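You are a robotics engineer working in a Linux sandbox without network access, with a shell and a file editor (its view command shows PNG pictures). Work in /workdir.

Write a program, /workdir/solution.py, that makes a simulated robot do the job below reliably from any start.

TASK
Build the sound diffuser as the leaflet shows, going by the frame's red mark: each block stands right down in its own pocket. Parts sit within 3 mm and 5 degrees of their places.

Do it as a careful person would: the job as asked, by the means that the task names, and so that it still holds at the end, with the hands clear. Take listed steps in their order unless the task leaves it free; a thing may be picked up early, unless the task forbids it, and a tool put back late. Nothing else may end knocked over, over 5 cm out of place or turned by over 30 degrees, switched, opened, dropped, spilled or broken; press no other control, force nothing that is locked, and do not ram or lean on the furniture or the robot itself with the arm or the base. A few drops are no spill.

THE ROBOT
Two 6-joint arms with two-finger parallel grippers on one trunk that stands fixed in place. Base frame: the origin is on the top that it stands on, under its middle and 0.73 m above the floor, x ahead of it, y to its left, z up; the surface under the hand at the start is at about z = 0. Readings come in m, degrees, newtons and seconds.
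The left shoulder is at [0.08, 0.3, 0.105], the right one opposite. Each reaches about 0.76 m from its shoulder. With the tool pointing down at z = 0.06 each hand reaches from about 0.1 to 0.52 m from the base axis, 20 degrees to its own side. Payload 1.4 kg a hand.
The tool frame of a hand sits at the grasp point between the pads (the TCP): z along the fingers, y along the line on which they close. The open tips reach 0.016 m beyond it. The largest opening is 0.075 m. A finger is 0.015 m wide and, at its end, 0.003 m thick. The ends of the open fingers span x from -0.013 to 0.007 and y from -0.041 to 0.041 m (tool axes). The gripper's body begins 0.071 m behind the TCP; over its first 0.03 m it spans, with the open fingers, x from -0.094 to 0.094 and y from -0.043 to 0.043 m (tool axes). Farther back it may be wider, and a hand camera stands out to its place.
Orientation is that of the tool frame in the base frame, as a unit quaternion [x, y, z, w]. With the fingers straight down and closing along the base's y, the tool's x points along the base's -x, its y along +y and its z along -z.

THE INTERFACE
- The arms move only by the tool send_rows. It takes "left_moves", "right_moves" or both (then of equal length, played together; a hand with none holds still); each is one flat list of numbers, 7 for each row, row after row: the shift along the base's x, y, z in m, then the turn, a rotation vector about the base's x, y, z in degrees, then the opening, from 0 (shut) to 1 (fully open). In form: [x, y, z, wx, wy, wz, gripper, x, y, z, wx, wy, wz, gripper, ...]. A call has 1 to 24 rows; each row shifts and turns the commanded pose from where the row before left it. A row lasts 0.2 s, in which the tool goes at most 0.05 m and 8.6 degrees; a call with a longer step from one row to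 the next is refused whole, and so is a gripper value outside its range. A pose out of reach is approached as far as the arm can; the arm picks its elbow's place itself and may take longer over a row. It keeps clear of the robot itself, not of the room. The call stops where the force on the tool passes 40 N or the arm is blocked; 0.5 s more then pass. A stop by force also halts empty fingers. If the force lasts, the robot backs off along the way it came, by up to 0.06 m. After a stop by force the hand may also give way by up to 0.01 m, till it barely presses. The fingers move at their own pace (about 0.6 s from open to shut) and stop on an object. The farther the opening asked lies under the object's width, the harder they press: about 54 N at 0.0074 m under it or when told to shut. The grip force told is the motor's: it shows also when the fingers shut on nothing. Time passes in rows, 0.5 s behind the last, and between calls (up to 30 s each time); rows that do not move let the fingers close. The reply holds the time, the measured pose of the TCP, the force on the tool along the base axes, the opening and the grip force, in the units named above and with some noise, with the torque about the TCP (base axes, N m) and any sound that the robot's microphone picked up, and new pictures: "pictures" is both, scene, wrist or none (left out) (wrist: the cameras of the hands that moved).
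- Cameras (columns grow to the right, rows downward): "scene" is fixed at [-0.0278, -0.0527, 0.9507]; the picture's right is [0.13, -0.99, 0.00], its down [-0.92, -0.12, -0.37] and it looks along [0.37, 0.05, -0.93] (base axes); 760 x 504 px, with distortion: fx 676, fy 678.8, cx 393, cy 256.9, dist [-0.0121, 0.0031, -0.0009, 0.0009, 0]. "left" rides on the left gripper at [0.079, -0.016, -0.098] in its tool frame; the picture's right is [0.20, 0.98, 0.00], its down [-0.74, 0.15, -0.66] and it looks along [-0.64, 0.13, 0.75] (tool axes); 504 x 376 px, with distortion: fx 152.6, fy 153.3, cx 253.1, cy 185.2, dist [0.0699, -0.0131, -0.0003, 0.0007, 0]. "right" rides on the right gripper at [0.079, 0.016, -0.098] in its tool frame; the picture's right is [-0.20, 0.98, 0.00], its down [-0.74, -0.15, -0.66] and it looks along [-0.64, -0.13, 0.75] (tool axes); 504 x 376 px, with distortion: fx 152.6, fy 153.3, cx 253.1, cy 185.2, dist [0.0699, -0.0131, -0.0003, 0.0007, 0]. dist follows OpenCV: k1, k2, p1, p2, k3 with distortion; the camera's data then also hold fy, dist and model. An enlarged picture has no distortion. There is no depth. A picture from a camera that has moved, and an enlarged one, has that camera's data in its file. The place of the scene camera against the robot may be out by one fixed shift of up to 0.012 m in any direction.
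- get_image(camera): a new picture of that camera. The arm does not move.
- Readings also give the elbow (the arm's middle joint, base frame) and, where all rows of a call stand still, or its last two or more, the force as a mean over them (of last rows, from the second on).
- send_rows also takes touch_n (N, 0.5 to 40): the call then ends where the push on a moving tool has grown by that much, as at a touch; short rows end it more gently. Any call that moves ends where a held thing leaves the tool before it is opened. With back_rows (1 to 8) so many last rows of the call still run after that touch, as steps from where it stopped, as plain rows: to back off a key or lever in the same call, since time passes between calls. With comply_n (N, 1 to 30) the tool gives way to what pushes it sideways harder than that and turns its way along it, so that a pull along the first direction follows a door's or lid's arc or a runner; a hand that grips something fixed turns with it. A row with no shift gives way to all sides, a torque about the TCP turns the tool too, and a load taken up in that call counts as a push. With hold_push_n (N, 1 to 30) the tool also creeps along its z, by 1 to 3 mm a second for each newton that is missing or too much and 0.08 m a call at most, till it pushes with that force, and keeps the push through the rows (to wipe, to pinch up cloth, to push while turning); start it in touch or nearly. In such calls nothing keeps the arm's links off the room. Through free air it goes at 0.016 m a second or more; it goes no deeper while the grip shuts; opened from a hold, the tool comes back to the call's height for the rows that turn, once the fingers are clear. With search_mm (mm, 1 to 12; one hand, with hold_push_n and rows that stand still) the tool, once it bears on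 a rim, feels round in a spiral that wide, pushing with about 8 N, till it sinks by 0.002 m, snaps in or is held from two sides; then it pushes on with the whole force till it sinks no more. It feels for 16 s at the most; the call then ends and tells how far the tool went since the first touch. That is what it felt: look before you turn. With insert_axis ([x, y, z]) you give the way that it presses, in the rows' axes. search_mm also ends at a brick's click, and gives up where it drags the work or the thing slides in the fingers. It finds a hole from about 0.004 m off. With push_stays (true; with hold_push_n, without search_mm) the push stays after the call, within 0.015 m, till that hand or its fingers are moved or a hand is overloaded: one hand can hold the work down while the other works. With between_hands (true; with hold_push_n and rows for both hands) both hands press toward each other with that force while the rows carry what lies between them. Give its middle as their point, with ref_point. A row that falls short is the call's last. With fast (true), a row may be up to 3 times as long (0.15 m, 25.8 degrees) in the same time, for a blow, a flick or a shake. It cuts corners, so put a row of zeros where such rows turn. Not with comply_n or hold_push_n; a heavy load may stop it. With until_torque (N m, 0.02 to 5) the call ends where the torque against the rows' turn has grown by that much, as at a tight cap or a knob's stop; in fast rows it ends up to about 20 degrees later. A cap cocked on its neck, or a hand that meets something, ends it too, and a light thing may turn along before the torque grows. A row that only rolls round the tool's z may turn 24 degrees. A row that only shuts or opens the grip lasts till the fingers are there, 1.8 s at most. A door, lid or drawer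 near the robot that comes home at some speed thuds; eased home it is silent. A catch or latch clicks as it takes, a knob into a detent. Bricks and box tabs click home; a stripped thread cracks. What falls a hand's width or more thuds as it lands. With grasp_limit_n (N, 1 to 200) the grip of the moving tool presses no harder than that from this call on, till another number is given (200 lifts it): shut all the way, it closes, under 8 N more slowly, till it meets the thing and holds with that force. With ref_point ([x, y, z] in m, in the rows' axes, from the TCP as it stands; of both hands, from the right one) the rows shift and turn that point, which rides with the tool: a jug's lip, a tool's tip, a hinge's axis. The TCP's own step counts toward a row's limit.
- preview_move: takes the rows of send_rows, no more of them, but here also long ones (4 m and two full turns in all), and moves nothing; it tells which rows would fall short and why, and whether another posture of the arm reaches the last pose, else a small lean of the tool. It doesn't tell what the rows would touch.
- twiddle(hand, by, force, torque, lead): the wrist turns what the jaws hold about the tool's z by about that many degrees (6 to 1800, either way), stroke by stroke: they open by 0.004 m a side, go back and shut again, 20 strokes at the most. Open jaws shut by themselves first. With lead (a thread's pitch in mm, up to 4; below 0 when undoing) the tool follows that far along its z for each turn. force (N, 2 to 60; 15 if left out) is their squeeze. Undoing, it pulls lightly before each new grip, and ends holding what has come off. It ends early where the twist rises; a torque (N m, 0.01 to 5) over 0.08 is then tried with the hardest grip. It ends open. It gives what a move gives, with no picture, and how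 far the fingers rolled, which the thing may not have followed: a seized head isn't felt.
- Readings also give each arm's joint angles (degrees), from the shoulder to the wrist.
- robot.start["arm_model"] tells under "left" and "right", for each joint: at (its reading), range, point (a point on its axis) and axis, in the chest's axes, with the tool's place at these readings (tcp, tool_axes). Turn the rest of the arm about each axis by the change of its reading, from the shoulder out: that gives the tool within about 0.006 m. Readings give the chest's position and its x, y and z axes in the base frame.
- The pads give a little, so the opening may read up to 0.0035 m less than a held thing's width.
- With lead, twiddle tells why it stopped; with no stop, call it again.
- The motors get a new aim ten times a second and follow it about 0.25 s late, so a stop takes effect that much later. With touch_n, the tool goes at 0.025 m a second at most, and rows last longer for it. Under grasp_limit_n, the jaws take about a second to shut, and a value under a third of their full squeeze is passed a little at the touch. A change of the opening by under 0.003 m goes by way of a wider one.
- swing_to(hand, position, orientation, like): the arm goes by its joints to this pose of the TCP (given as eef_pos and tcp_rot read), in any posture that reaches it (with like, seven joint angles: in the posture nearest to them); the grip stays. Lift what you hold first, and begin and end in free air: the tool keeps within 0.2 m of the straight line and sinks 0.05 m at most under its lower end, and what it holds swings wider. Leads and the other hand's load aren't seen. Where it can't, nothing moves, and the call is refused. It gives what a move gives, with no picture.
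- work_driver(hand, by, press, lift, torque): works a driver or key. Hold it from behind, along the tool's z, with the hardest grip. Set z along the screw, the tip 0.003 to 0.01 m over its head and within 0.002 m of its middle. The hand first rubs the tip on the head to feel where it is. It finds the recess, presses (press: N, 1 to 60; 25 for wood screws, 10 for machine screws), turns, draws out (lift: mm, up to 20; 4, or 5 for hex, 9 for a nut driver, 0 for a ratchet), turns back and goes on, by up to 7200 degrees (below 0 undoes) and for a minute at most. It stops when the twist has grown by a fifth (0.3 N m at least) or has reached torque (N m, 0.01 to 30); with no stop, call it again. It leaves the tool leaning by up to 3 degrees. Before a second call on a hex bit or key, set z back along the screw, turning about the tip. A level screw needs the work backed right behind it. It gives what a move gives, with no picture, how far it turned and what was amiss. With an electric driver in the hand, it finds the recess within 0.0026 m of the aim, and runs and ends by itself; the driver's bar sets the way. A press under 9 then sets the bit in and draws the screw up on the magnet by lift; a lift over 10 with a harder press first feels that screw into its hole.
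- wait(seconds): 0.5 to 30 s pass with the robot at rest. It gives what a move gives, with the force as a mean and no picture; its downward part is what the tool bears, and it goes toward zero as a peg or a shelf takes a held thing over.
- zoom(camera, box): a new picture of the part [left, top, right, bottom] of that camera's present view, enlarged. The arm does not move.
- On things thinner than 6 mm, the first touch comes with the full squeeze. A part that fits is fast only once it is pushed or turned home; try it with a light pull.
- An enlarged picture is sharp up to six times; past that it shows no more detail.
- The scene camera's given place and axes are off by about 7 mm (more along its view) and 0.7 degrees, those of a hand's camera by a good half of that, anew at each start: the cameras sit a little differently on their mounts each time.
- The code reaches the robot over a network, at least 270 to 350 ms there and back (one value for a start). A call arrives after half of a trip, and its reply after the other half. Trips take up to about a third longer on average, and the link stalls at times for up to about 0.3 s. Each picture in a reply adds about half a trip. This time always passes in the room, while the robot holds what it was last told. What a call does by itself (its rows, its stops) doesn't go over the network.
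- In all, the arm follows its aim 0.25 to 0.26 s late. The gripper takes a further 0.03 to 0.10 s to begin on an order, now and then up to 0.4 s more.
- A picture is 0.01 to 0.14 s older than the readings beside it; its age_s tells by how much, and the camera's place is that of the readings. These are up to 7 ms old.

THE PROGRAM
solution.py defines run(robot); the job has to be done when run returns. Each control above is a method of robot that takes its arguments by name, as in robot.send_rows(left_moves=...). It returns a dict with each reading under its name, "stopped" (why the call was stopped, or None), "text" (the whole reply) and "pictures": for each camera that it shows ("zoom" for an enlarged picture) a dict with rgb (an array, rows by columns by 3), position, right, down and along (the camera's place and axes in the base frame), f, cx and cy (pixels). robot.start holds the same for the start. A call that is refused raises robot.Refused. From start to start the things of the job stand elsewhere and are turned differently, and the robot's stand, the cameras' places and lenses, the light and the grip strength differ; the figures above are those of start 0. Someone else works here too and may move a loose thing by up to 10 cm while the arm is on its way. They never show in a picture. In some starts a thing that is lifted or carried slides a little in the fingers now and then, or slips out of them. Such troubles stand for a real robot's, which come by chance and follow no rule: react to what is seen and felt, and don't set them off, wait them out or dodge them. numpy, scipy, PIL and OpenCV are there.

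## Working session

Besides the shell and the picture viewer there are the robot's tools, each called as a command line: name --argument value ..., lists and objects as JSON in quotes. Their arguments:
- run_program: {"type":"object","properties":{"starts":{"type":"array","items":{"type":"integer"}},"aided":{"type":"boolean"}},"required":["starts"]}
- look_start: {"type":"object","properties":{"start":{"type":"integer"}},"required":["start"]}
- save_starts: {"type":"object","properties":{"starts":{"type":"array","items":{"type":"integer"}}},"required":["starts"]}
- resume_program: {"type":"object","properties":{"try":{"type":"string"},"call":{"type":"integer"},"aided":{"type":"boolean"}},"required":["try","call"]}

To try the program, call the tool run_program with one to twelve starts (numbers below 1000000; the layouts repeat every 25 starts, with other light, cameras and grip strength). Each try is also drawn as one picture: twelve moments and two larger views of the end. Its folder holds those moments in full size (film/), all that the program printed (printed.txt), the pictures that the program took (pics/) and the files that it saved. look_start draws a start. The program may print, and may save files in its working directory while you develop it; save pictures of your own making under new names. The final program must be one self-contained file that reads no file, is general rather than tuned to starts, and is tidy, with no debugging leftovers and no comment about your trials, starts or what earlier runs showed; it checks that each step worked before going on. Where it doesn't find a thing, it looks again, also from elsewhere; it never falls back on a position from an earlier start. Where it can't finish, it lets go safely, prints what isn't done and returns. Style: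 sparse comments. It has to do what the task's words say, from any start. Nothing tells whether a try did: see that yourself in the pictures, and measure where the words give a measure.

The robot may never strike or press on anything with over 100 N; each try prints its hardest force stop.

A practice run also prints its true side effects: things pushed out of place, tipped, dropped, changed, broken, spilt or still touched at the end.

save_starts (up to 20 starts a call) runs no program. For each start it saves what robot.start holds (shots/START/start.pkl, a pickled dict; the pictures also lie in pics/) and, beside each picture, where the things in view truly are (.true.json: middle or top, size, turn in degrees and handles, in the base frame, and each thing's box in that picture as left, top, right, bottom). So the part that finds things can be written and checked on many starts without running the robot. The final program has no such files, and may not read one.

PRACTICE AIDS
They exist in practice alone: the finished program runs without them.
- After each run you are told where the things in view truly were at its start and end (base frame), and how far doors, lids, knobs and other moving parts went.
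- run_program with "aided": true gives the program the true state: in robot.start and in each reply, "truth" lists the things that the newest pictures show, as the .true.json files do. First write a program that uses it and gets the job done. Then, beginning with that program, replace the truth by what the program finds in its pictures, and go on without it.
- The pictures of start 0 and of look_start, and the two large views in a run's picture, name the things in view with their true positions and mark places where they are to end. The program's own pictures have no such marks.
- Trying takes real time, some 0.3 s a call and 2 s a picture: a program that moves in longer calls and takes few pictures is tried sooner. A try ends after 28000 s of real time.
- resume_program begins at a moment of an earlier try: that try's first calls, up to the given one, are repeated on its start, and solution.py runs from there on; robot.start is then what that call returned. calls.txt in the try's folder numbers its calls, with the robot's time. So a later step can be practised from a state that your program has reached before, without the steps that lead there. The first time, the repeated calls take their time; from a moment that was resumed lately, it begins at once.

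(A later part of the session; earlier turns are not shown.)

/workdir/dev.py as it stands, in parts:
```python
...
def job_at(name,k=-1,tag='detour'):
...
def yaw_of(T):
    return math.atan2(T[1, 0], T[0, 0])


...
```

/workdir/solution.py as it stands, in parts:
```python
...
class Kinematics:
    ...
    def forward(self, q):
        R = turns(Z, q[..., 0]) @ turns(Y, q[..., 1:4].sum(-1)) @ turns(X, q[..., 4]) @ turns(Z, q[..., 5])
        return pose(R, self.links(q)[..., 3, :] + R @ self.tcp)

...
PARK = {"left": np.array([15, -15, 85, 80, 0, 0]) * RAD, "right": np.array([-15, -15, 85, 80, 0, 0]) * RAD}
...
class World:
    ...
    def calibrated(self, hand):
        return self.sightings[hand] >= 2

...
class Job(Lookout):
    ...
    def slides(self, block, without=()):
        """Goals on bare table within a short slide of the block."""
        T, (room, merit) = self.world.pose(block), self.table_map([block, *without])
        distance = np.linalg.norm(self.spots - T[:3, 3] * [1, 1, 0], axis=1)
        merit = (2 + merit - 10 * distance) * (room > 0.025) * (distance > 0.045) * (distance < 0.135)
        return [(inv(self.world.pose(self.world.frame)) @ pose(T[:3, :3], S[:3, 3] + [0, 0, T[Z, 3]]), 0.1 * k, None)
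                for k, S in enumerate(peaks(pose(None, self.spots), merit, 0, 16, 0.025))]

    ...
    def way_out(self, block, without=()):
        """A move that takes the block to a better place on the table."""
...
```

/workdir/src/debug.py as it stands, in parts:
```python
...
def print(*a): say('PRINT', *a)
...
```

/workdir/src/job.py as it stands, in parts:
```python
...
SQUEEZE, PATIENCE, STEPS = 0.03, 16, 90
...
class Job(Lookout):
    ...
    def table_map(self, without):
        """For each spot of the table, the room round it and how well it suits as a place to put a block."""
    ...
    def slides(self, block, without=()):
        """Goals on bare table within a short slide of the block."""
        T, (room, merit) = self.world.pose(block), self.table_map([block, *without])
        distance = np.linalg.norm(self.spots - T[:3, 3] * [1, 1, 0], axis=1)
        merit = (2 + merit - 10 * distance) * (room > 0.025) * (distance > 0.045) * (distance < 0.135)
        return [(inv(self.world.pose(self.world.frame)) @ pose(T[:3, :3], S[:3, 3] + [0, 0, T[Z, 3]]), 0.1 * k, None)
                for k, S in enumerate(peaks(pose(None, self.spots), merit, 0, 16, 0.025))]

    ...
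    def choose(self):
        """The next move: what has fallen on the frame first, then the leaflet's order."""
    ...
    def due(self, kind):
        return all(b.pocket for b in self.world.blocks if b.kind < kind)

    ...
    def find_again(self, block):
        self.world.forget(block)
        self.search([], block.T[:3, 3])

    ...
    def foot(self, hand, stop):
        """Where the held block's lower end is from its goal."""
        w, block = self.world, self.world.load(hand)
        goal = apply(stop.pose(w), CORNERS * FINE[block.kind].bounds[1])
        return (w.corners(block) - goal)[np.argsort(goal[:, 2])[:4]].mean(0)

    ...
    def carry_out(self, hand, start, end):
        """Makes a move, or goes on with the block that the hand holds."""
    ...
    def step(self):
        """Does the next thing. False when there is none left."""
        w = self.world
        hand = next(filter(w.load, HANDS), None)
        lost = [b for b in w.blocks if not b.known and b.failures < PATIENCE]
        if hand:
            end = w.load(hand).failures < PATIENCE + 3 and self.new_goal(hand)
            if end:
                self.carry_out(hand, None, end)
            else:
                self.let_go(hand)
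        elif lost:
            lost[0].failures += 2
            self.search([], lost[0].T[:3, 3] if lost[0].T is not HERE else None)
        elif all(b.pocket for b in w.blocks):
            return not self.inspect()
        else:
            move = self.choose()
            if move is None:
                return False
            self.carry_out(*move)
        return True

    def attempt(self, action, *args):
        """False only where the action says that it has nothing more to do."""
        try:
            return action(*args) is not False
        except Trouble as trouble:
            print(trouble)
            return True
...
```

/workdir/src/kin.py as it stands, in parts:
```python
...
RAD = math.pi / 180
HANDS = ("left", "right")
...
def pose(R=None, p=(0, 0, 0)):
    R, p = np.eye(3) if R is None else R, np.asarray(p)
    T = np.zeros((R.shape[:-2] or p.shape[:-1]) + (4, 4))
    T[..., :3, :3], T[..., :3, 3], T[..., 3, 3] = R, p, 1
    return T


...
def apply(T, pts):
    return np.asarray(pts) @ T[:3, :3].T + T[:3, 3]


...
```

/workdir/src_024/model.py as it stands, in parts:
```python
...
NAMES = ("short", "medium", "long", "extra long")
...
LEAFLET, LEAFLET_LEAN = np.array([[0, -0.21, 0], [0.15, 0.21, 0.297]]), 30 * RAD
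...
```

```bash
cd /workdir && tail -25 runs/026_start16022/log.txt | cut -c1-220; cat t72.py; cat dev.py; grep -n "FOUND" runs/024_start197/log.txt | head
```

```text
      see b3 True 0.77/0.72 [0.1, 1.3, 0.4] [0.1, 0.0, 0.7]
      see frame True 0.61/0.94 0.62/0.93 [-0.7, -0.5, 1.4] [-0.2, 0.2, -0.2]
    => foot [-2.86, 3.63, 37.17] tilt [0.2, -0.2] yaw 1.1 held [-3.2, 0.1, 18.6]
  #103 t224 l 2 {'touch_n': 12}  tcp [328.0, 70.0, 83.0] miss [0.3, 0.3, -1.0] F [-2.2, 2.8, -1.3] gap 0.041 foot [0.44, 0.47, 31.01] tilt [-0.2, -0.1] yaw 0.4
  #104 t225 l 2 {'touch_n': 12}  tcp [328.0, 70.0, 75.0] miss [0.3, -0.4, 0.8] F [0.5, -0.1, -0.1] gap 0.041 foot [0.27, -0.23, 22.77] tilt [0.0, -0.2] yaw -0.1
  #105 look l f 397 drift [0.5, -0.1, 0.0]
      see b3 True 0.77/0.73 [0.0, 0.0, -0.0] [-0.0, -0.1, 0.0]
      see frame True 0.55/0.93 0.54/0.92 [-0.4, -0.1, 1.2] [-0.1, 0.1, -0.0]
    => foot [0.81, -0.53, 22.7] tilt [0.1, -0.0] yaw -0.1 held [-3.1, 0.1, 18.6]
  #106 t227 l 2 {'touch_n': 12}  tcp [328.0, 70.0, 72.0] miss [-0.0, -0.0, 0.8] F [0.2, -0.7, 0.2] gap 0.041 foot [-0.11, 0.07, 19.78] tilt [0.1, -0.1] yaw -0.1
  #107 t229 l 3 {'touch_n': 8}  tcp [328.0, 70.0, 52.0] miss [0.2, 0.4, 0.8] F [-0.3, -0.5, -0.6] gap 0.041 foot [0.11, 0.44, -0.23] tilt [0.1, -0.1] yaw 0.0
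  #108 look l f 395 drift [0.2, 0.0, -0.3]
      see b3 True 0.65/0.66 0.77/0.67 [-0.1, -0.7, -0.9] [-0.7, -0.2, 0.0]
      see frame True 0.57/0.93 0.50/0.92 [0.8, 0.1, 0.1] [-0.1, -0.2, 0.1]
    => foot [-0.5, -0.57, -0.59] tilt [0.3, 0.8] yaw -0.2 held [-3.8, 0.0, 19.5]
  #109 t232 l 3   tcp [328.0, 70.0, 52.0] miss [0.3, -0.0, -1.2] F [0.8, 0.4, 0.1] gap 0.049 foot [0.11, -0.47, -1.79] tilt [-0.2, 0.6] yaw -0.3
  #110 t234 l 7   tcp [329.0, 69.0, 99.0] miss [0.4, -1.0, -2.9] F [-0.3, 0.8, -0.3] gap 0.049 
  #111 look l f 353 drift [0.6, -0.3, -0.0]
      see b3 True 0.75/0.82 [-0.9, -0.8, -2.7] [-0.2, 0.1, -1.5]
      see frame True 0.48/0.94 0.47/0.94 [0.3, 0.4, 2.1] [-0.3, -0.3, 0.1]
SEATED b3 True [-0.1, -0.2, -0.4] [0.1, -0.0]
DETOUR [('b0', [580.0, 239.0, 15.0])]
   detour None
  #112 t240 l 21   tcp [299.0, 364.0, 278.0] miss [0.3, 0.7, 2.7] F [0.7, 1.8, 0.7] gap 0.049 
PRINT Blocks that are not in their pockets: short, medium, medium, medium, medium, long, long, long, long, extra long, extra long, extra long, extra long
exec(open('dev.py').read())
ims=[]
for name in sys.argv[1:]:
    name,_,k0=name.partition(':')
    j,w,st,L=job_at(name,int(k0 or 0))
    for h in HANDS: w.reading[h]=w.kin[h].forward(PARK[h])
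    for k in range(9):
        t=time.time(); m=j.choose()
        if not m: print(name,'none',round(time.time()-t)); break
        h,a,e=m; b=a.anchor; slide=e.hold is not a.hold
        print(name,h,f'b{w.blocks.index(b)}',(w.pose(b)[:3,3]*1000).round(),'->',e.pocket or (e.pose(w)[:3,3]*1000).round(),f'SLIDE {a.gap} cost {a.cost:.1f} tcp {(a.tool(w)[:3,3]*1000).round()}' if slide else '',(a.q/RAD).round(),'z',a.tool(w)[:3,2].round(2),'room',Planner(w,h,a.gap,None,[b]).clearance([a.q]).round(3),round(time.time()-t,1),'s')
        if slide and not a.gap:
            im=top(w,[apply(a.tool(w),hand_points(h,0)[:,:3]),w.corners(b)+e.pose(w)[:3,3]-w.pose(b)[:3,3]],c=w.pose(b)[:2,3]-[.04,0],s=1400,n=400); cv2.putText(im,name,(5,20),0,.6,(0,0,0),2); ims.append(im)
        if e.pocket: break
        w.set(b,e.pose(w),spread(1,1))
if ims: montage(ims,4,'m.png',.75)
# dev: everything but the job
import pickle, json, time, glob, sys
for _f in ('kin','model','see','world','find','plan','move','job'): exec(compile(open(f'/workdir/src/{_f}.py').read(),_f,'exec'))
np.set_printoptions(precision=3,suppress=True,linewidth=220)
KN={'short block':0,'medium block':1,'long block':2,'extra long block':3,'diffuser frame':4}
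def bodies_of(things):
    return [(KN[t['name']],pose(turns(Z,(t['yaw']+90)*RAD),[*t['centre'][:2],0 if 'frame' in t['name'] else t['centre'][2]])) for t in things if t['name'] in KN]
def montage(ims,cols,path,scale=1.0):
    h=max(i.shape[0] for i in ims); w=max(i.shape[1] for i in ims)
    M=np.zeros(((len(ims)+cols-1)//cols*h,cols*w,3),np.uint8)
    for k,i in enumerate(ims): M[k//cols*h:k//cols*h+i.shape[0],k%cols*w:k%cols*w+i.shape[1]]=i
    if scale!=1: M=cv2.resize(M,None,fx=scale,fy=scale,interpolation=cv2.INTER_AREA)
    cv2.imwrite(path,M[...,::-1])
def draw(P,bodies,z=1,mask=True):
    im=cv2.resize(P.rgb,None,fx=z,fy=z,interpolation=cv2.INTER_CUBIC)
    if mask: cv2.drawContours(im,cv2.findContours(cv2.resize(P.usable.astype('u1'),None,fx=z,fy=z),cv2.RETR_LIST,cv2.CHAIN_APPROX_NONE)[0],-1,(255,0,255),1)
    sol=[(FINE[k].boxes,T) for k,T in bodies]
    for k,T in bodies:
        pts=apply(T,FINE[k].at); px,d=P.project(pts[P.unhidden(pts,sol)])
        for u in px[(d>.02)&(np.abs(px).max(1)<2000)]: cv2.circle(im,tuple(int(v) for v in ((u+.5)*z-.5)*16),10,(0,255,0) if k<5 else (0,0,255),-1,cv2.LINE_AA,4)
    return im
def mkpic(w,h,p,reading,gap):
    return Picture(p,h,w.tint[h]) if h=='scene' else Picture(p,h,w.tint[h],reading,inv(w.mounted(h)),gap)
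def load_run(name):
    st,L=pickle.load(open(f'/workdir/runs/{name}/log.pkl','rb'))
    return st,L
def restore(st,snap):
    w=World(st); w.x=snap['x'].copy(); w.P=snap['P'].astype(float); w.P=(w.P+w.P.T)/2; w.leaflets=snap['leaflets']; w.zones=snap['zones']; w.reading=dict(snap['reading']); w.sightings=dict(snap['sightings'])
    for t,(T,par,known,pocket) in zip([w.frame]+w.blocks,snap['things']):
        t.T,t.parent,t.known,t.pocket=T,w.frame if par=='frame' else par,known,pocket
    return w
def rawpic(L,n):
    p=dict([l for l in L if l[0]=='call' and l[1]==n][0][4]['pic']); p['rgb']=cv2.imdecode(p['rgb'],1); return p
def at_look(st,L,n):
    l=[l for l in L if l[0]=='look' and l[1]==n][0]; w=restore(st,l[3]); P=mkpic(w,l[2],rawpic(L,n),w.reading[l[2]],l[4]); P.T=w.camera(P); return w,P
def bodies(w): return [(t.kind,w.pose(t)) for t in w.things()]
def truth0(st,L):
    tr={}
    for t in st.get('truth') or []: tr[(t['name'],*np.round(t['centre'],2))]=t
    for l in L:
        if l[0]=='pick': break
        if l[0]=='call':
            for t in l[4].get('truth') or []: tr[(t['name'],*np.round(t['centre'],2))]=t
    return bodies_of(tr.values())
def job_at(name,k=-1,tag='detour'):
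    st,L=load_run(name); l=[l for l in L if l[0]==tag][k]; w=restore(st,l[3])
    j=Job.__new__(Job); j.world=w; j.eyes=[]
    d=[l for l in L if l[0]=='detour']
    if d: j.spots,j.bare=d[0][4],d[0][5]
    class A:
        world=w
        def allows(s,h,c): return Planner(w,h,OPEN_GAP).own_room(np.array(c)).min()>0
        def q(s,h): return w.kin[h].inverse(w.reading[h])
    j.arms=A(); return j,w,st,L
def top(w,extra=(),c=(.35,.0),s=900,n=700):
    im=np.full((n,n,3),255,np.uint8)
    def P(p): return np.c_[n/2-(p[:,1]-c[1])*s,n/2-(p[:,0]-c[0])*s].astype(np.int32)
    cols=[(220,200,120),(0,140,140),(230,110,20),(90,50,20),(60,60,60)]
    for T,b in [(T,LEAFLET) for T in w.leaflets]:
        q=apply(T,(b[0]+b[1])/2+CORNERS*(b[1]-b[0])/2); cv2.polylines(im,[cv2.convexHull(P(q[q[:,2]>-.01]))],1,(150,150,255),1)
    for t in w.things():
        b=FINE[t.kind].bounds; cv2.fillConvexPoly(im,cv2.convexHull(P(apply(w.pose(t),(b[0]+b[1])/2+CORNERS*(b[1]-b[0])/2))),cols[t.kind])
    for h in HANDS: cv2.circle(im,tuple(P(w.foot(h)[None])[0].tolist()),int(.036*s),(0,0,0),1)
    for pts in extra:
        for u,z in zip(P(pts),pts[:,2]): cv2.circle(im,tuple(u.tolist()),1,(255,int(np.clip(z*1500,0,255)),255) if z>.04 else (255,0,0),-1)
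    return im
def yaw_of(T):
    return math.atan2(T[1, 0], T[0, 0])


def wrap(a, period=2 * math.pi):
    return (a + period / 2) % period - period / 2


45:FOUND 14 faint [[376.0, 233.0, 52.0], [120.0, -169.0, 52.0]] leaflets [[517.0, -25.0], [466.0, 501.0]]
49:FOUND 15 faint [[120.0, -170.0, 52.0]] leaflets [[517.0, -25.0], [466.0, 501.0]]
54:FOUND 16 faint [] leaflets [[517.0, -25.0], [466.0, 501.0]]
238:FOUND 16 faint [] leaflets [[517.0, -25.0], [466.0, 501.0]]
```

```bash
cd /workdir && python3 t72.py 026_start16022 026_start16022 024_start197; cat > t80.py <<'E'
exec(open('dev.py').read())
for name in sys.argv[1:]:
    j,w,st,L=job_at(name,0)
    print(name)
    for T in w.leaflets: print(' leaflet',(T[:3,3]*1000).round(1),round(yaw_of(T)/RAD,1), (apply(T,LEAFLET*[0,1,0])*1000).round(0).tolist())
    for i,b in enumerate(w.blocks):
        if not b.pocket and b.kind==0: print(' b',i,(w.pose(b)[:3,3]*1000).round(1),round(yaw_of(w.pose(b))/RAD,1))
    print(' frame',(w.pose(w.frame)[:3,3]*1000).round(1), 'feet',[(w.foot(h)*1000).round(1) for h in HANDS])
    for t in st['truth']:
        if t['name'] in('short block','diffuser frame') or 'leaf' in t['name']: print('  true',t['name'],t['centre'],t['yaw'])
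E
python3 t80.py 026_start16022 024_start197
```

```text
026_start16022 left b13 [376. 230.  52.] -> [150. -13.  52.]  [-12.  11.  98.  63.   4.  15.] z [ 0.15 -0.08 -0.98] room [0.024] 8.0 s
026_start16022 left b14 [465. 167.  53.] -> [170. 107.  52.]  [-17.  35.  64.  73.  -2. -19.] z [ 0.17  0.   -0.98] room [0.065] 7.8 s
026_start16022 left b0 [580. 239.  15.] -> [450. 207.  15.] SLIDE 0 cost 1.1 tcp [607. 245.  39.] [-10.  35.  93.   5. -19. -12.] z [ 0.76  0.21 -0.62] room [0.008] 0.6 s
026_start16022 left b0 [450. 207.  15.] -> (0, 1)  [-12.  30.  87.  57.  -6. -46.] z [ 0.14  0.1  -0.98] room [0.017] 0.1 s
026_start16022 left b13 [376. 230.  52.] -> [150. -13.  52.]  [-12.  11.  98.  63.   4.  15.] z [ 0.15 -0.08 -0.98] room [0.024] 7.9 s
026_start16022 right b7 [ 267. -182.   28.] -> [170. 107.  28.]  [ 28.  -6. 127.  51.   1.  22.] z [ 0.17  0.02 -0.99] room [0.022] 7.4 s
026_start16022 right b13 [150. -13.  52.] -> [150. -73.  52.]  [ 72.   5. 104.  63.  -8. -28.] z [-0.04  0.17 -0.98] room [0.076] 7.9 s
026_start16022 left b14 [465. 167.  53.] -> [110.  27.  52.]  [-17.  35.  64.  73.  -2. -19.] z [ 0.17  0.   -0.98] room [0.065] 7.7 s
026_start16022 right b9 [ 460. -195.   40.] -> [ 270. -193.   40.]  [13. 32. 73. 74.  7. 83.] z [ 0.06 -0.16 -0.98] room [0.033] 8.6 s
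026_start16022 left b0 [580. 239.  15.] -> [450. 207.  15.] SLIDE 0 cost 1.5 tcp [606. 245.  38.] [-11.  34.  95.   1. -23. -15.] z [ 0.77  0.26 -0.58] room [0.007] 0.6 s
026_start16022 left b0 [450. 207.  15.] -> (0, 1)  [-12.  30.  87.  57.  -6. -46.] z [ 0.14  0.1  -0.98] room [0.017] 0.1 s
024_start197 left b13 [376. 233.  52.] -> [150. -15.  52.]  [-12.  11.  98.  63.   4.  15.] z [ 0.15 -0.08 -0.98] room [0.025] 10.4 s
024_start197 left b14 [465. 170.  53.] -> [170. 105.  52.]  [-17.  35.  64.  73.  -2. -20.] z [ 0.17  0.01 -0.99] room [0.066] 9.2 s
024_start197 left b1 [579. 244.  15.] -> [450. 205.  15.] SLIDE 0 cost 1.0 tcp [605. 252.  39.] [-10.  35.  91.   8. -20. -11.] z [ 0.73  0.23 -0.64] room [0.009] 0.8 s
024_start197 left b1 [450. 205.  15.] -> (0, 1)  [-12.  30.  87.  57.  -6. -46.] z [ 0.15  0.1  -0.98] room [0.017] 0.1 s
026_start16022
 leaflet [515.7 -26.8   0. ] -1.5 [[510.0, -237.0, 0.0], [521.0, 183.0, 0.0]]
 leaflet [462.6 495.4   0. ] 0.1 [[463.0, 285.0, 0.0], [462.0, 705.0, 0.0]]
 b 0 [580.4 239.   14.7] 33.6
 frame [349.   -3.7   0.9] feet [array([ 60.1, 299.9,   0. ]), array([  60.1, -300.1,    0. ])]
  true diffuser frame [0.346, -0.001, 0.016] -92.0
  true short block [0.124, -0.063, 0.015] -134.0
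  true short block [0.157, 0.017, 0.015] -122.0
  true short block [0.575, 0.243, 0.015] -146.0
  true short block [0.38, 0.153, 0.015] -101.0
024_start197
 leaflet [516.9 -25.1   0. ] -1.3 [[512.0, -235.0, 0.0], [522.0, 185.0, 0.0]]
 leaflet [465.6 500.8   0. ] -0.2 [[465.0, 291.0, 0.0], [466.0, 711.0, 0.0]]
 b 1 [579.3 243.8  14.8] 33.4
 frame [349.1  -0.7   0.9] feet [array([ 60. , 299.7,   0. ]), array([  60. , -300.3,    0. ])]
  true diffuser frame [0.346, -0.001, 0.016] -92.0
  true short block [0.124, -0.063, 0.015] -134.0
  true short block [0.157, 0.017, 0.015] -122.0
  true short block [0.575, 0.243, 0.015] -146.0
  true short block [0.38, 0.153, 0.015] -101.0
```

```bash
cd /workdir && cat src/model.py src/find.py
```

```text
# ---------------------------------------------------------------- the parts

SIDE, ROUNDING = 0.042, 0.0015
LENGTHS = (0.030, 0.055, 0.080, 0.105)
NAMES = ("short", "medium", "long", "extra long")
CREAM, TEAL, ORANGE, BROWN, BLACK, RED, STRIP, PAPER, TABLE = range(9)
# The leaflet's view from above: the far row first, left to right, the red mark nearest.
PATTERN = ((ORANGE, CREAM, BROWN, TEAL),
           (BROWN, TEAL, ORANGE, CREAM),
           (CREAM, BROWN, TEAL, ORANGE),
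           (TEAL, ORANGE, CREAM, BROWN))
PITCH, WALL, INNER, OUTER = 0.0465, 0.003, 0.0915, 0.1035
FLOOR, STRIP_TOP, RIM, MARK = 0.018, 0.0315, 0.032, 0.0465
AXES = np.eye(3)


class Shape:
    """Solid boxes, and points on edges and faces with the colour that each should show."""

    def __init__(self, boxes, edges, faces):
        self.boxes = np.array(boxes, float)
        self.at, self.along, self.n1, self.n2, self.colour, self.crease, self.line = map(np.array, zip(*edges))
        self.face_at, self.face_normal, self.face_colour = map(np.array, zip(*faces))
        self.points = np.r_[self.at, self.face_at]
        self.share = 1 / np.bincount(self.line)[self.line]
        self.bounds = np.array([self.boxes[:, 0].min(0), self.boxes[:, 1].max(0)])
        self.radius = np.linalg.norm(self.boxes, axis=2).max()


def block_shape(kind, spacing, spots):
    half = np.array([SIDE, SIDE, LENGTHS[kind]]) / 2
    edges, faces, line = [], [], 0
    for k in range(3):
        a, b = AXES[k - 1], AXES[k - 2]
        n = max(2, round(2 * half[k] / spacing))
        for s, t in ((1, 1), (1, -1), (-1, 1), (-1, -1)):
            line += 1
            for u in (np.arange(n) + 0.5) / n * 2 - 1:
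                edges.append(((s * a + t * b + 0.9 * u * AXES[k]) * half, AXES[k], s * a, t * b, kind, True, line))
        faces += [((s * a + t * b + side * AXES[k]) * half, side * AXES[k], kind)
                  for s in spots for t in spots for side in (1, -1)]
    return Shape([[-half, half]], edges, faces)


def frame_shape(per_pocket):
    """The origin is on the table under the middle; the red mark is on the -x side."""
    up = AXES[2]
    boxes, edges, faces, line = [[[-OUTER, -OUTER, 0], [OUTER, OUTER, FLOOR]]], [], [], 0
    steps = ((np.arange(per_pocket) + 0.5) / per_pocket - 0.5) * 0.8
    spots = [(j - 1.5 + t) * PITCH for j in range(4) for t in steps]
    for a, b in ((AXES[0], AXES[1]), (AXES[1], AXES[0])):
        for k in (-1, 0, 1):
            middle, half = a * k * PITCH, a * WALL / 2 + b * INNER
            boxes.append([middle - half, middle + half + up * STRIP_TOP])
            for s in (1, -1):
                for z, n2 in ((STRIP_TOP, up), (FLOOR, -up)):
                    line += 1
                    edges += [(middle + a * s * WALL / 2 + b * t + up * z, b, a * s, n2, STRIP, False, line)
                              for t in spots]
        for s in (1, -1):
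            middle, half = a * s * (INNER + OUTER) / 2, a * (OUTER - INNER) / 2 + b * OUTER
            boxes.append([middle - half, middle + half + up * RIM])
            line += 2
            for t in spots:
                marked = a[0] * s < 0 and abs(t) < MARK
                edges.append((a * s * OUTER + b * t + up * RIM, b, a * s, up, RED if marked else BLACK, False, line))
                edges.append((a * s * OUTER + b * t, b, a * s, -up, BLACK, False, line - 1))
                faces.append((middle + b * t + up * RIM, up, RED if marked else BLACK))
    faces += [(np.array([(i - 1.5) * PITCH, (j - 1.5) * PITCH, FLOOR]), up, BLACK)
              for i in range(4) for j in range(4)]
    return Shape(boxes, edges, faces)


# A leaflet and its stand: x out of its back, z up its face from the middle of its lower edge.
LEAFLET, LEAFLET_LEAN = np.array([[0, -0.21, 0], [0.15, 0.21, 0.297]]), 30 * RAD


def pocket_pose(row, col):
    """Where the block of this pocket stands, in the frame's axes."""
    return pose(None, [(1.5 - row) * PITCH, (1.5 - col) * PITCH, FLOOR + LENGTHS[PATTERN[row][col]] / 2])


def hidden_by(boxes, T, eye, pts):
    """Which points have one of the boxes between them and the eye."""
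    p = (pts - T[:3, 3]) @ T[:3, :3]
    ray = (eye - T[:3, 3]) @ T[:3, :3] - p
    ray = np.where(np.abs(ray) < 1e-9, 1e-9, ray)[:, None]
    a = (boxes[:, 0] + 2e-4 - p[:, None]) / ray
    b = (boxes[:, 1] - 2e-4 - p[:, None]) / ray
    enter, leave = np.minimum(a, b).max(2), np.maximum(a, b).min(2)
    return ((enter < leave) & (leave > 0) & (enter < 1)).any(1)


# ---------------------------------------------------------------- the hand's shape, in tool axes

OPENING, FINGER_BACK = 0.075, 0.007
# A finger's cross-sections in mm: z, the edge that faces away from the camera, the thickness.
FINGER = np.array([[16, -7.2, 2.1], [8, -14.4, 3.8], [0, -20.8, 4.6], [-10, -27.3, 6.3], [-20, -33.9, 10.2],
                   [-30, -41.2, 14.5], [-40, -62, 18], [-56, -99, 24], [-71, -99, 24]]) / 1000


def finger_corners(gap, side):
    return np.array([[x, side * (gap / 2 + y), z] for z, front, thick in FINGER
                     for x in (front, FINGER_BACK) for y in (0, thick)])


def fingers_shape():
    """The outline of the open fingers as the hand's camera sees them."""
    x, y, z = AXES
    edges, faces = [], []
    for side in (1, -1):
        corners = finger_corners(OPENING + 0.001, side).reshape(-1, 4, 3)[:6]
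        for line, (nodes, out) in enumerate(((corners[:, 0], -side * y), (corners[:, 3], side * y))):
            for a, b in zip(nodes, nodes[1:]):
                edges += [(a + t * (b - a), (b - a) / np.linalg.norm(b - a), x - z + out, z - x + out, BLACK, False,
                           3 * (side + 1) + line) for t in (0.17, 0.5, 0.83)]
        edges += [(corners[0, 2:].mean(0), y, x, z - x / 2, BLACK, False, 3 * (side + 1) + 2)] * 2
        faces += [((c[0] + c[3]) / 2, x, BLACK) for c in corners[1:]]
    return Shape([[-0.04 * np.ones(3), -0.04 * np.ones(3)]], edges, faces)


FRAME, FINGERS = 4, 5
FINE = [block_shape(k, 0.004, (-0.8, -0.3, 0.3, 0.8)) for k in range(4)] + [frame_shape(5), fingers_shape()]
COARSE = [block_shape(k, 0.012, (-0.55, 0.55)) for k in range(4)] + [frame_shape(2), fingers_shape()]


def hand_points(hand, gap):
    """Points on the hand's skin, each with a radius."""
    pts = []
    for z in (0.016, 0.01, 0.004, -0.003, -0.01, -0.018, -0.026, -0.034, -0.042, -0.049, -0.056, -0.07):
        front, thick = (np.interp(-z, -FINGER[:, 0], FINGER[:, k]) for k in (1, 2))
        for x in np.linspace(front, FINGER_BACK, 2 if z > -0.02 else 3 if z > -0.05 else 6):
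            pts += [(x, s * (gap / 2 + y), z, 0) for s in (1, -1) for y in (0, thick + 0.001)]
    pts += [(x, y, -0.083, 0.012) for x in (-0.086, -0.058, -0.031, -0.004) for y in (-0.033, 0, 0.033)]
    pts += [(-0.05, 0, -0.105, 0.042), (-0.044, 0, -0.145, 0.034)]
    y = -0.018 if hand == "left" else 0.018
    pts += [(0.089, y, -0.109, 0.018)] + [(0.089 - t, y * (1 - 7 * t), -0.109 - 0.13 * t, 0.008) for t in (0.03, 0.06)]
    return np.array(pts)


def block_points(kind):
    half = np.array([SIDE, SIDE, LENGTHS[kind]]) / 2
    return np.r_[COARSE[kind].at, CORNERS * half]


def box_distance(pts, T, box):
    """Signed distances of points from a box."""
    d = np.abs((pts - T[:3, 3]) @ T[:3, :3] - (box[0] + box[1]) / 2) - (box[1] - box[0]) / 2
    return np.sqrt((np.maximum(d, 0) ** 2).sum(-1)) + np.minimum(d.max(-1), 0)


# ---------------------------------------------------------------- finding things

UPRIGHT, LYING = np.eye(3), turns(Y, math.pi / 2)


def grid(low, high, step):
    return np.stack(np.meshgrid(*map(np.arange, low, high, np.broadcast_to(step, len(low)))), -1).reshape(-1, len(low))


def turned_at(places, axes):
    """Poses with each of the axes at each of the places."""
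    return pose(np.tile(axes, (len(places), 1, 1)), np.repeat(places, len(axes), 0))


def match_many(pic, kind, poses, tolerance):
    parts = [pic.match(COARSE[kind], poses[k:k + 1500], tolerance) for k in range(0, len(poses), 1500)]
    return np.concatenate(parts, 1) if parts else np.zeros((2, 0))


def peaks(poses, score, least, count, spacing):
    """The best poses, no two of them close together."""
    found = []
    while len(found) < count and len(score) and score.max() > least:
        found.append(poses[score.argmax()])
        score = score * (np.linalg.norm(poses[:, :3, 3] - found[-1][:3, 3], axis=1) > spacing)
    return found


def frame_guesses(pic, least=0.2):
    """Poses of the frame that put its mark on something red and fit the picture."""
    places = grid([0.0, -0.8, RIM], [0.6, 0.8, RIM + 1e-3], 0.004)
    like, in_view = pic.colour_at(places, RED)
    places = places[(like > 0.5) & in_view]
    places = places[RANDOM.permutation(len(places))[:250]]
    poses = turned_at(places, turns(Z, np.arange(0, 360, 5) * RAD)) @ pose(None, [(INNER + OUTER) / 2, 0, -RIM])
    score, shown = match_many(pic, FRAME, poses, 0.008)
    return peaks(poses, score * np.minimum(1, shown / 0.6), least, 4, 0.03)


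def support(pictures, kind, T, solids):
    """A function that tells for nudges of T how well all the pictures together bear them out."""
    shape, views = COARSE[kind], []
    for pic in pictures:
        if pic.match(shape, T[None], 0.005)[1][0] > 0.05:
            views.append((pic, pic.unhidden(apply(T, shape.points), solids)))

    def score(xs, tolerance):
        poses = nudge_all(T, xs)
        total, weight = np.zeros(len(xs)), np.full(len(xs), 0.3)
        for pic, clear in views:
            good, shown = pic.match(shape, poses, max(tolerance, 0.002), clear)
            w = shown ** 2 * (0.3 + good)
            total, weight = total + w * good, weight + w
        return total / weight

    return score


def refine(pictures, kind, T, solids, step, tolerance):
    score = support(pictures, kind, T, solids)
    T = nudged(T, home_in(score, np.r_[np.zeros((1, 6)), RANDOM.normal(size=(60, 6)) * step], step, tolerance, 5))
    return support(pictures, kind, T, solids)(np.zeros((1, 6)), 0.002)[0], T


def find_leaflets(pictures, middle):
    """Sheets that lean back behind the frame: paper inside their lower and side edges, none outside."""
    lower, sides = grid([-0.19], [0.2], 0.038)[:, 0], grid([0.02], [0.2], 0.035)[:, 0]
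    points = []
    for sign, d in ((1, 0.004), (1, 0.012), (1, 0.03), (-1, -0.004), (-1, -0.012), (-1, -0.03)):
        points += [(min(d, 0) * 0.9, y, max(d, d / 2), sign) for y in lower]
        points += [(0, side * (0.21 - d), z, sign) for z in sides for side in (1, -1)]
    points = np.array(points)

    def score(poses):
        pts, total = points[:, :3] @ poses[:, :3, :3].transpose(0, 2, 1) + poses[:, None, :3, 3], 0
        for pic in pictures:
            paper, in_view = pic.colour_at(pts, PAPER)
            table = pic.colour_at(pts, TABLE)[0]
            total += (in_view * np.where(points[:, 3] > 0, paper - 2 * table, table / 2 - paper)).mean(1)
        return total

    places = grid([middle[0] + 0.05, middle[1] - 0.8, 0], [0.7, middle[1] + 0.8, 1e-3], [0.008, 0.016, 1])
    poses = turned_at(places, turns(Y, np.array([LEAFLET_LEAN])))
    step, found = spread([0, 0, 1.5], [5, 10, 0]), []
    for T in peaks(poses, score(poses), 0.03, 4, 0.42):
        T = nudged(T, home_in(lambda xs, _: score(nudge_all(T, xs)), np.zeros((8, 6)), step, 0))
        found.append((score(T[None])[0], T))
    return found


def block_guesses(pic, kind, places, axes, solids):
    """The likeliest poses of a block in one picture, from these middles and turns."""
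    around = np.r_[[[0, 0, 0]], 0.009 * AXES, -0.009 * AXES]
    like, in_view = pic.colour_at(places[:, None] + around, kind)
    places = places[in_view[:, 0] & ((like * in_view).sum(1) > 0.55 * in_view.sum(1))]
    places = places[pic.unhidden(places, solids)]
    poses = turned_at(places, axes)
    score, shown = match_many(pic, kind, poses, 0.004)
    return peaks(poses, score * np.minimum(1, shown / 0.6), 0.35, 5, 0.02)


def table_fits(pictures, kind, lying, y, solids):
    """Scores and poses of blocks that stand, or lie, on the table round y."""
    z = SIDE / 2 if lying else LENGTHS[kind] / 2
    axes = turns(Z, np.arange(0, 180 if lying else 90, 15) * RAD) @ (LYING if lying else UPRIGHT)
    places, guesses = grid([-0.05, y - 0.48, z], [0.7, y + 0.48, z + 1e-3], 0.005), []
    for pic in pictures:
        for T in block_guesses(pic, kind, places, axes, solids):
            if all(apart(T, S)[0] > 0.008 for S in guesses):
                guesses.append(T)
    return [refine(pictures, kind, T, solids, spread([0, 0, 6], [3, 3, 0]), 0.004) for T in guesses]


def pocket_fits(pictures, kind, frame, solids):
    """Scores and poses of blocks that stand in any of the pockets."""
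    places = grid([-1.5 * PITCH] * 2 + [FLOOR + LENGTHS[kind] / 2], [2 * PITCH] * 3, [PITCH, PITCH, 1])
    return [refine(pictures, kind, T, solids, spread([0, 0, 1], [1, 1, 0]), 0.003) for T in frame @ pose(None, places)
            if support(pictures, kind, T, solids)(np.zeros((1, 6)), 0.004)[0] > 0.4]


def loose_fits(pictures, kind, near, solids):
    """Scores and poses of blocks that have come to rest in any way, where the pictures agree on their colour."""
    places = grid([near[0] - 0.22, near[1] - 0.22, 0.015], [near[0] + 0.22, near[1] + 0.22, 0.16], 0.007)
    places = places[sum(np.prod(pic.colour_at(places, kind), 0) for pic in pictures) > 0.8]
    for boxes, T in solids:
        places = places[box_distance(places, T, boxes[0]) > 0.008]
    votes = np.zeros(len(places))
    for pic in pictures:
        like, in_view = pic.colour_at(places, kind)
        votes += (in_view & pic.unhidden(places, solids)) * np.minimum(like - 0.45, 0.25)
    places, votes = places[votes > 0.25], votes[votes > 0.25]
    tree = KDTree(places)
    mass = np.array([votes[i].sum() for i in tree.query_ball_point(places, 0.02)])
    fits = []
    for T in peaks(pose(None, places), mass, 5, 4, 0.03):
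        xs = np.c_[Rotation.random(3000, RANDOM).as_rotvec(), RANDOM.normal(size=(3000, 3)) * 0.006]
        score = support(pictures, kind, T, [])
        for S in nudge_all(T, xs[np.argsort(-score(xs, 0.008))[:6]]):
            S = refine(pictures, kind, S, solids, spread(8, 5), 0.007)[1]
            fits.append(refine(pictures, kind, S, solids, spread(3, 2), 0.003))
    return fits
```

```bash
cd /workdir && tail -12 runs/026_start16022/calls.txt | cut -c1-250; cat src/move.py src/debug.py; ls runs/026_start16022; cat runs/026_start16022/printed.txt | tail
```

```text
101 221.9 s send_rows
102 222.2 s zoom
103 224.1 s send_rows
104 225.3 s send_rows
105 225.6 s zoom
106 227.3 s send_rows
107 229.0 s send_rows
108 229.3 s zoom
109 231.6 s send_rows
110 233.6 s send_rows
111 233.9 s zoom
112 240.0 s send_rows


# ---------------------------------------------------------------- the robot

class Arms:
    """Sends moves, takes pictures and keeps the readings."""

    def __init__(self, robot, world):
        self.robot, self.world = robot, world
        self.grip = {h: OPENING for h in HANDS}
        self.reply = robot.start

    def call(self, control, **arguments):
        try:
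            return getattr(self.robot, control)(**arguments)
        except self.robot.Refused as why:
            raise Trouble(f"refused: {why}")

    def note(self, reply):
        self.reply = reply
        for h in HANDS:
            self.world.reading[h] = read_pose(reply, h)

    def gap(self, hand):
        return self.reply[hand + "_finger_gap"]

    def q(self, hand):
        return self.world.kin[hand].inverse(self.world.reading[hand])

    def rows(self, hand, poses):
        rows = []
        for last, T in zip(poses, poses[1:]):
            rows += [*(T[:3, 3] - last[:3, 3]), *(rotvec(T[:3, :3] @ last[:3, :3].T) / RAD), self.grip[hand] / OPENING]
        return {hand + "_moves": [float(v) for v in rows]}

    def send(self, hand, poses, **options):
        """Makes the steps between the motor poses, a row each. Returns why it stopped early, or None."""
        for k in range(0, len(poses) - 1, 24):
            self.note(self.call("send_rows", **self.rows(hand, poses[k:k + 25]), **options))
            why = self.reply["stopped"] or next((s for s in SHORTFALLS if s in self.reply["text"]), None)
            if why:
                return why
        return None

    def allows(self, hand, column):
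        """Whether the controller would let the hand down the column, even a little nearer to the shoulder."""
        kin = self.world.kin[hand]
        nearer = turns(Z, column[0][0]) @ [-0.003, 0, -0.002]
        poses = list(kin.forward(np.linspace(self.q(hand), column[-1], 8)))
        poses += [shifted(kin.forward(q), nearer) for q in column[::-1]]
        text = self.call("preview_move", **self.rows(hand, poses))["text"]
        short = re.search(r"fall short: rows?([\d, ]+)", text)
        # An arm that is in the way now will be parked before this one moves.
        if not short or "other arm" in text and not self.world.parked(OTHER[hand]):
            return True
        return all(int(row) < 8 for row in re.findall(r"\d+", short[1]))

    def follow(self, hand, legs, step=0.04):
        """Goes along the legs of a route, with a short rest at the end of each. False if the arm falls short."""
        poses = [self.world.reading[hand]]
        for leg in legs:
            if len(leg) > 1:
                poses += thin([poses[-1], *self.world.kin[hand].forward(np.array(leg[1:]))], step)[1:]
                poses.append(poses[-1])
        why = self.send(hand, poses)
        if why and why not in SHORTFALLS:
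            raise Trouble(why)
        return not why

    def steer(self, hand, T, step=0.015, **options):
        """One straight move toward the true tool pose T."""
        return self.send(hand, thin([self.world.reading[hand], self.world.motor_pose(hand, T)], step), **options)

    def rest(self, hand, **options):
        return self.send(hand, [self.world.reading[hand]] * 3, **options)

    def set_gap(self, hand, gap):
        self.grip[hand] = gap
        self.rest(hand)

    def scene(self):
        return Picture(self.call("get_image", camera="scene")["pictures"]["scene"], "scene", self.world.tint["scene"])

    def look(self, hand, pts):
        """An enlarged picture of the points from the hand's camera."""
        w, lens = self.world, self.robot.start["pictures"][hand]
        c = apply(inv(w.tool(hand) @ w.mounted(hand)), pts)
        size = np.array(lens["rgb"].shape[1::-1])
        px = np.clip(c[:, :2] / np.maximum(c[:, 2:], 0.02) * lens["f"] + [lens["cx"], lens["cy"]], 0, size)
        half = size * np.clip((np.ptp(px, axis=0) / size).max(), 0.2, 0.8) / 2
        middle = np.clip((px.min(0) + px.max(0)) / 2, half, size - half)
        box = [int(v) for v in np.r_[middle - half, middle + half]]
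        pic = self.call("zoom", camera=hand, box=box)["pictures"]["zoom"]
        w.reading[hand] = camera_pose(pic) @ inv(w.eye[hand])
        w.new_posture(hand)
        return self.wrap(pic, hand)

    def wrap(self, pic, hand):
        w = self.world
        picture = Picture(pic, hand, w.tint[hand], w.reading[hand], inv(w.mounted(hand)), self.gap(hand))
        picture.T = w.camera(picture)
        return picture


SHORTFALLS = ("out of reach", "robot's body")


def thin(poses, step):
    """As few rows as keep close to the poses and within a row's limits."""
    dense = poses[:1]
    for T in poses[1:]:
        shift, turn = apart(dense[-1], T)
        n = int(max(shift / step, turn / (7.5 * RAD))) + 1
        dense += [blend(dense[-1], T, (k + 1) / n) for k in range(n)]
    rows, i = dense[:1], 0
    while i < len(dense) - 1:
        j = i + 1
        while j < len(dense) - 1:
            shift, turn = apart(dense[i], dense[j + 1])
            middle = blend(dense[(i + j + 1) // 2], dense[(i + j + 2) // 2], 0.5)
            bow = apart(blend(dense[i], dense[j + 1], 0.5), middle)
            if shift > step or turn > 7.5 * RAD or bow[0] > 0.003 or bow[1] > 1 * RAD:
                break
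            j += 1
        rows.append(dense[j])
        i = j
    return rows


# ---- dev only
def yaw_of(T):
    return math.atan2(T[1, 0], T[0, 0])


def wrap(a, period=2 * math.pi):
    return (a + period / 2) % period - period / 2


import pickle as _pk, time as _tm, traceback as _tb, copy as _cp
_LOG = []; _TXT = []; _run = run; _print = print
def print(*a): say('PRINT', *a)
def say(*a): _TXT.append(' '.join(str(x) for x in a))
def _r(v, k=1000, n=1): return np.round(np.asarray(v) * k, n).tolist()
def _wrap(cls, name, after=None, before=None):
    f = getattr(cls, name)
    def g(self, *a, **k):
        if before: before(self, *a, **k)
        try: r = f(self, *a, **k)
        except Trouble as e:
            if not getattr(e, 'said', 0): say('!! Trouble in', name, e); e.said = 1
            raise
        if after: after(self, r, *a, **k)
        return r
    setattr(cls, name, g)
class _Spy:
    def __init__(s, r): s.r = r; s.start = r.start; s.Refused = r.Refused; s.n = 0; s.truth = None; s.time = 0
    def __getattr__(s, name):
        def f(**k):
            r = getattr(s.r, name)(**k); s.n += 1; s.time = r.get('time', s.time)
            if r.get('truth'): s.truth = r['truth']
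            d = {a: b for a, b in r.items() if a != 'pictures'}
            for c, p in (r.get('pictures') or {}).items():
                d['pic'] = dict(p, rgb=cv2.imencode('.jpg', np.ascontiguousarray(p['rgb']), [cv2.IMWRITE_JPEG_QUALITY, 97, cv2.IMWRITE_JPEG_SAMPLING_FACTOR, cv2.IMWRITE_JPEG_SAMPLING_FACTOR_444])[1])
            _LOG.append(('call', s.n, name, k, d))
            return r
        return f
def _name(w, t): return 'frame' if t is w.frame else 'fingers' if t.kind == FINGERS else f'b{w.blocks.index(t)}'
def _snap(w): return dict(x=w.x.copy(), P=w.P.astype('f4'), things=[(t.T, 'frame' if t.parent is w.frame else t.parent, t.known, t.pocket) for t in [w.frame] + w.blocks], leaflets=list(w.leaflets), zones=list(w.zones), reading=dict(w.reading), sightings=dict(w.sightings))
_S = {}
def _b_sight(w, pic, t, *a, **k): _S['trials'] = []; _S['rel'] = inv(w.camera(pic)) @ w.pose(t)
def _a_sight(w, r, pic, t, *a, **k):
    C = w.camera(pic); T = w.pose(t); B = C @ _S['rel']
    if r is False or t.parent in HANDS or t is w.frame or (r and (t.score < .6 or apart(T, B)[0] > .0025)): say('      see', _name(w, t), r, *_S['trials'], _r(T[:3, 3] - B[:3, 3]), _r(rotvec(T[:3, :3] @ B[:3, :3].T), 1 / RAD))
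_wrap(World, 'sight', _a_sight, _b_sight)
def _foot(w):
    for b in w.blocks:
        if b.known and b.parent in HANDS and w.frame.known:
            T = inv(w.pose(w.frame)) @ w.pose(b); p = apply(T, [0, 0, -np.sign(T[2, 2]) * LENGTHS[b.kind] / 2])
            if np.abs(p[:2]).max() < .1: return f'foot {_r([wrap(p[0] - PITCH / 2, PITCH), wrap(p[1] - PITCH / 2, PITCH), p[2] - FLOOR], n=2)} tilt {_r(T[:2, 2], 1 / RAD)} yaw {wrap(yaw_of(T), math.pi / 2) / RAD:.1f}'
    return ''
def _a_send(a, r, hand, poses, **k):
    kin = a.world.kin[hand]; qa = kin.inverse(poses[-1])
    _LOG.append(('send', a.robot.n, hand, qa, a.q(hand), r))
    say(f'  #{a.robot.n} t{a.robot.time:.0f}', hand[0], len(poses), k or '', 'TOUCH' if r and 'changed by as much' in r else (r or '')[:110], 'tcp', _r(a.world.tool(hand)[:3, 3], n=0), 'miss', _r(a.world.reading[hand][:3, 3] - poses[-1][:3, 3]), 'F', a.reply[hand + '_ft_force'], 'gap', a.gap(hand), _foot(a.world))
_wrap(Arms, 'send', _a_send)
def _a_look(a, r, hand, pts):
    _LOG.append(('look', a.robot.n, hand, _snap(a.world), a.gap(hand))); say(f'  #{a.robot.n} look', hand[0], 'f', round(r.f), 'drift', _r(a.world.reading[hand][:3, 3] - read_pose(a.reply, hand)[:3, 3]))
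_wrap(Arms, 'look', _a_look)
def _b_pick(j, hand, s, *a):
    _LOG.append(('pick', j.arms.robot.n, hand, _snap(j.world)))
    say('PICK', hand, _name(j.world, s.anchor), _r(s.pose(j.world)[:3, 3], n=0), 'lean', round(math.degrees(math.atan2(s.hold[0, 2], -s.hold[2, 2]))), 'q', _r(s.q, 1 / RAD, 0), 'cost', round(s.cost, 1), f'cpu {_tm.process_time():.0f}')
_wrap(Job, 'pick', None, _b_pick)
def _a_slide(j, r, hand, s, e):
    say('SLID', s.anchor.known, _r(j.world.pose(s.anchor)[:3, 3], n=0))
_wrap(Job, 'slide', _a_slide, lambda j, hand, s, e: (_b_pick(j, hand, s), say('SLIDE to', _r(e.pose(j.world)[:3, 3], n=0))))
_wrap(Job, 'place', None, lambda j, hand, s, *a: say('PLACE', s.pocket or _r(s.pose(j.world)[:3, 3], n=0), 'q', _r(s.q, 1 / RAD, 0), 'cost', round(s.cost, 1)))
_wrap(Job, 'sight_load', lambda j, r, hand, *a: say('    =>', _foot(j.world), 'held', _r(j.world.local(j.world.load(hand))[:3, 3])))
def _a_seated(w, r, b, pocket):
    T = inv(w.pose(w.frame) @ pocket_pose(*pocket)) @ w.pose(b)
    if np.linalg.norm(T[:2, 3]) < .02: say('SEATED', _name(w, b), r, _r(T[:3, 3]), _r(T[:2, 2], 1 / RAD))
_wrap(World, 'stands_in', _a_seated)
def _a_trial(w, r, *a): _S['trials'].append(f'{r[0]:.2f}/{r[1]:.2f}')
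_wrap(World, 'trial', _a_trial)
class _Late(Exception): pass
_T0 = _tm.time(); _LIMIT = 1800
def _b_step(j):
    if _tm.time() - _T0 > _LIMIT: raise _Late()
_wrap(Job, 'step', None, _b_step)
def _b_detour(j, blocks):
    _LOG.append(('detour', j.arms.robot.n, None, _snap(j.world), j.spots, j.bare)); say('DETOUR', [(_name(j.world, b), _r(j.world.pose(b)[:3, 3], n=0)) for b in blocks])
_wrap(Job, 'detour', lambda j, r, *a: say('   detour', r and _name(j.world, r[1].anchor)), _b_detour)
_wrap(Lookout, 'search', None, lambda j, pics, near=None, *a: say('SEARCH', near))
_wrap(Lookout, 'find_frame', None, lambda j, *a: say('FIND FRAME', a))
_wrap(World, 'forget', None, lambda w, t: say('FORGET', _name(w, t), _r(w.pose(t)[:3, 3], n=0)))
_wrap(Lookout, 'find_blocks', lambda j, r, *a, **k: say('FOUND', sum(b.known for b in j.world.blocks), 'faint', _r(r, n=0), 'leaflets', [_r(T[:2, 3], n=0) for T in j.world.leaflets]))
_wrap(Lookout, 'travel')
_init = Lookout.__init__
def _i(s, r): _init(s, r); _S['job'] = s
Lookout.__init__ = _i
def run(robot):
    spy = _Spy(robot); t = _tm.time()
    try: _run(spy)
    except Exception: say(_tb.format_exc()); _print(_tb.format_exc()[-200:])
    w = _S['job'].world
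    _LOG.append(('end', spy.n, None, _snap(w)))
    _print('seated', sum(bool(b.pocket) for b in w.blocks), 'calls', spy.n, 'sim', spy.time, 'real', round(_tm.time() - t), 'cpu', round(_tm.process_time()), 'troubles', [l[6:60] for l in _TXT if l.startswith('PRINT') and 'sixteen' not in l][:5])
    open('log.txt', 'w').write('\n'.join(_TXT) + '\n')
    _pk.dump((robot.start, _LOG), open('log.pkl', 'wb'))
calls.txt
film
film.png
log.pkl
log.txt
pics
printed.txt
solution.py
seated 3 calls 112 sim 240.0 real 328 cpu 42 troubles ['Blocks that are not in their pockets: short, medium, m']
```

```bash
cd /workdir && cat > t81.py <<'E'
exec(open('dev.py').read())
j,w,st,L=job_at(sys.argv[1],0)
b=w.blocks[0]
others=[o for o in w.blocks if o.known and not o.pocket and o is not b]
for park in (0,1):
    if park:
        for h in HANDS: w.reading[h]=w.kin[h].forward(PARK[h])
    for k in range(4):
        t=time.time(); m=j.way_out(b,others); print(park,m and (m[0],m[1].gap,round(m[1].cost,2)),round(time.time()-t,2))
    print(len(j.slides(b,others)), [w.calibrated(h) for h in HANDS])
E
python3 t81.py 026_start16022; diff <(cat src/{kin,model,see,world,find,plan,move,job,debug}.py) runs/026_start16022/solution.py && echo same
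```

```text
0 ('left', 0, np.float64(1.27)) 0.56
0 ('left', 0, np.float64(1.39)) 0.5
0 ('left', 0, np.float64(1.38)) 0.48
0 ('left', 0, np.float64(0.96)) 0.52
1 [True, True]
1 ('left', 0, np.float64(0.93)) 0.51
1 ('left', 0, np.float64(0.97)) 0.5
1 ('left', 0, np.float64(0.93)) 0.5
1 ('left', 0, np.float64(1.1)) 0.51
1 [True, True]
same
```

```bash
cd /workdir && cat > t81.py <<'E'
exec(open('dev.py').read())
j,w,st,L=job_at(sys.argv[1],0)
b=w.blocks[0]
others=[o for o in w.blocks if o.known and not o.pocket and o is not b]
r=[j.way_out(b,others) for k in range(60)]
print(sum(m is not None for m in r))
room,merit=j.table_map([b,*others])
T=w.pose(b); d=np.linalg.norm(j.spots-T[:3,3]*[1,1,0],axis=1)
for s,ro,me,dd,ba in zip(j.spots,room,merit,d,j.bare):
    if dd<.17 and s[0]<.52 and ro>0: print((s[:2]*1000).round(),round(ro,3),round(me,2),round(dd,3),round(ba,2))
E
python3 t81.py 026_start16022
```

```text
57
[470. 127.] 0.014 0.48 0.157 3.69
[450. 147.] 0.033 0.94 0.159 0.0
[470. 147.] 0.014 0.48 0.144 0.0
[430. 167.] 0.053 1.4 0.167 5.01
[450. 167.] 0.034 0.94 0.149 0.0
[470. 167.] 0.015 0.48 0.132 0.0
[430. 187.] 0.054 1.4 0.159 5.67
[450. 187.] 0.034 0.93 0.14 0.06
[470. 187.] 0.015 0.48 0.122 0.0
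[430. 207.] 0.047 1.24 0.154 3.59
[450. 207.] 0.038 0.99 0.134 3.61
[470. 207.] 0.02 0.56 0.115 2.82
[490. 207.] 0.004 0.16 0.096 2.98
[430. 227.] 0.03 0.87 0.151 2.99
[450. 227.] 0.022 0.64 0.131 1.5
[470. 227.] 0.018 0.49 0.111 2.22
[490. 227.] 0.018 0.4 0.091 2.97
[510. 227.] 0.009 0.14 0.071 2.96
[430. 247.] 0.014 0.53 0.151 2.22
[450. 247.] 0.004 0.25 0.131 2.31
[430. 267.] 0.002 0.27 0.153 1.49
```

```bash
cd /workdir && cp -r src src_026 && python3 - <<'E'
p='src/job.py'; s=open(p).read()
s=s.replace("""merit = (2 + merit - 10 * distance) * (room > 0.025) * (distance > 0.045) * (distance < 0.135)""",
"""merit = (2 + merit - 80 * distance ** 2) * (room > 0.025) * (distance > 0.045)""")
s=s.replace("""            move = self.choose()
            if move is None:
                return False
            self.carry_out(*move)
        return True
""","""            move = self.choose()
            stuck = [b for b in w.blocks if not b.pocket and b.failures < PATIENCE and self.due(b.kind)]
            if move:
                self.carry_out(*move)
            elif stuck:
                print(f"{NAMES[stuck[0].kind]} block: no way to move it is found")
                stuck[0].failures += 3
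                self.find_again(stuck[0])
            else:
                return False
        return True
""")
open(p,'w').write(s)
E
cat > t81.py <<'E'
exec(open('dev.py').read())
for name in sys.argv[1:]:
    j,w,st,L=job_at(name,0)
    b=max((b for b in w.blocks if not b.pocket and j.due(b.kind)),key=lambda b:w.pose(b)[0,3])
    others=[o for o in w.blocks if o.known and not o.pocket and o is not b]
    r=[j.way_out(b,others) for k in range(20)]
    print(name,sum(m is not None for m in r),len(j.slides(b,others)),(w.pose(b)[:3,3]*1000).round(),{(m[1].gap,*(m[2].pose(w)[:2,3]*1000).round().tolist()) for m in r if m})
E
grep -l "SLIDE to" runs/02[456]*/log.txt
```

```text
runs/024_start119/log.txt
runs/024_start125/log.txt
runs/024_start127/log.txt
runs/024_start137/log.txt
runs/024_start161/log.txt
runs/024_start164/log.txt
runs/024_start186/log.txt
runs/024_start196/log.txt
runs/024_start197/log.txt
runs/025_start4006/log.txt
runs/025_start6009/log.txt
runs/026_start13019/log.txt
runs/026_start15021/log.txt
runs/026_start19000/log.txt
runs/026_start20002/log.txt
runs/026_start21003/log.txt
runs/026_start22007/log.txt
runs/026_start23012/log.txt
```

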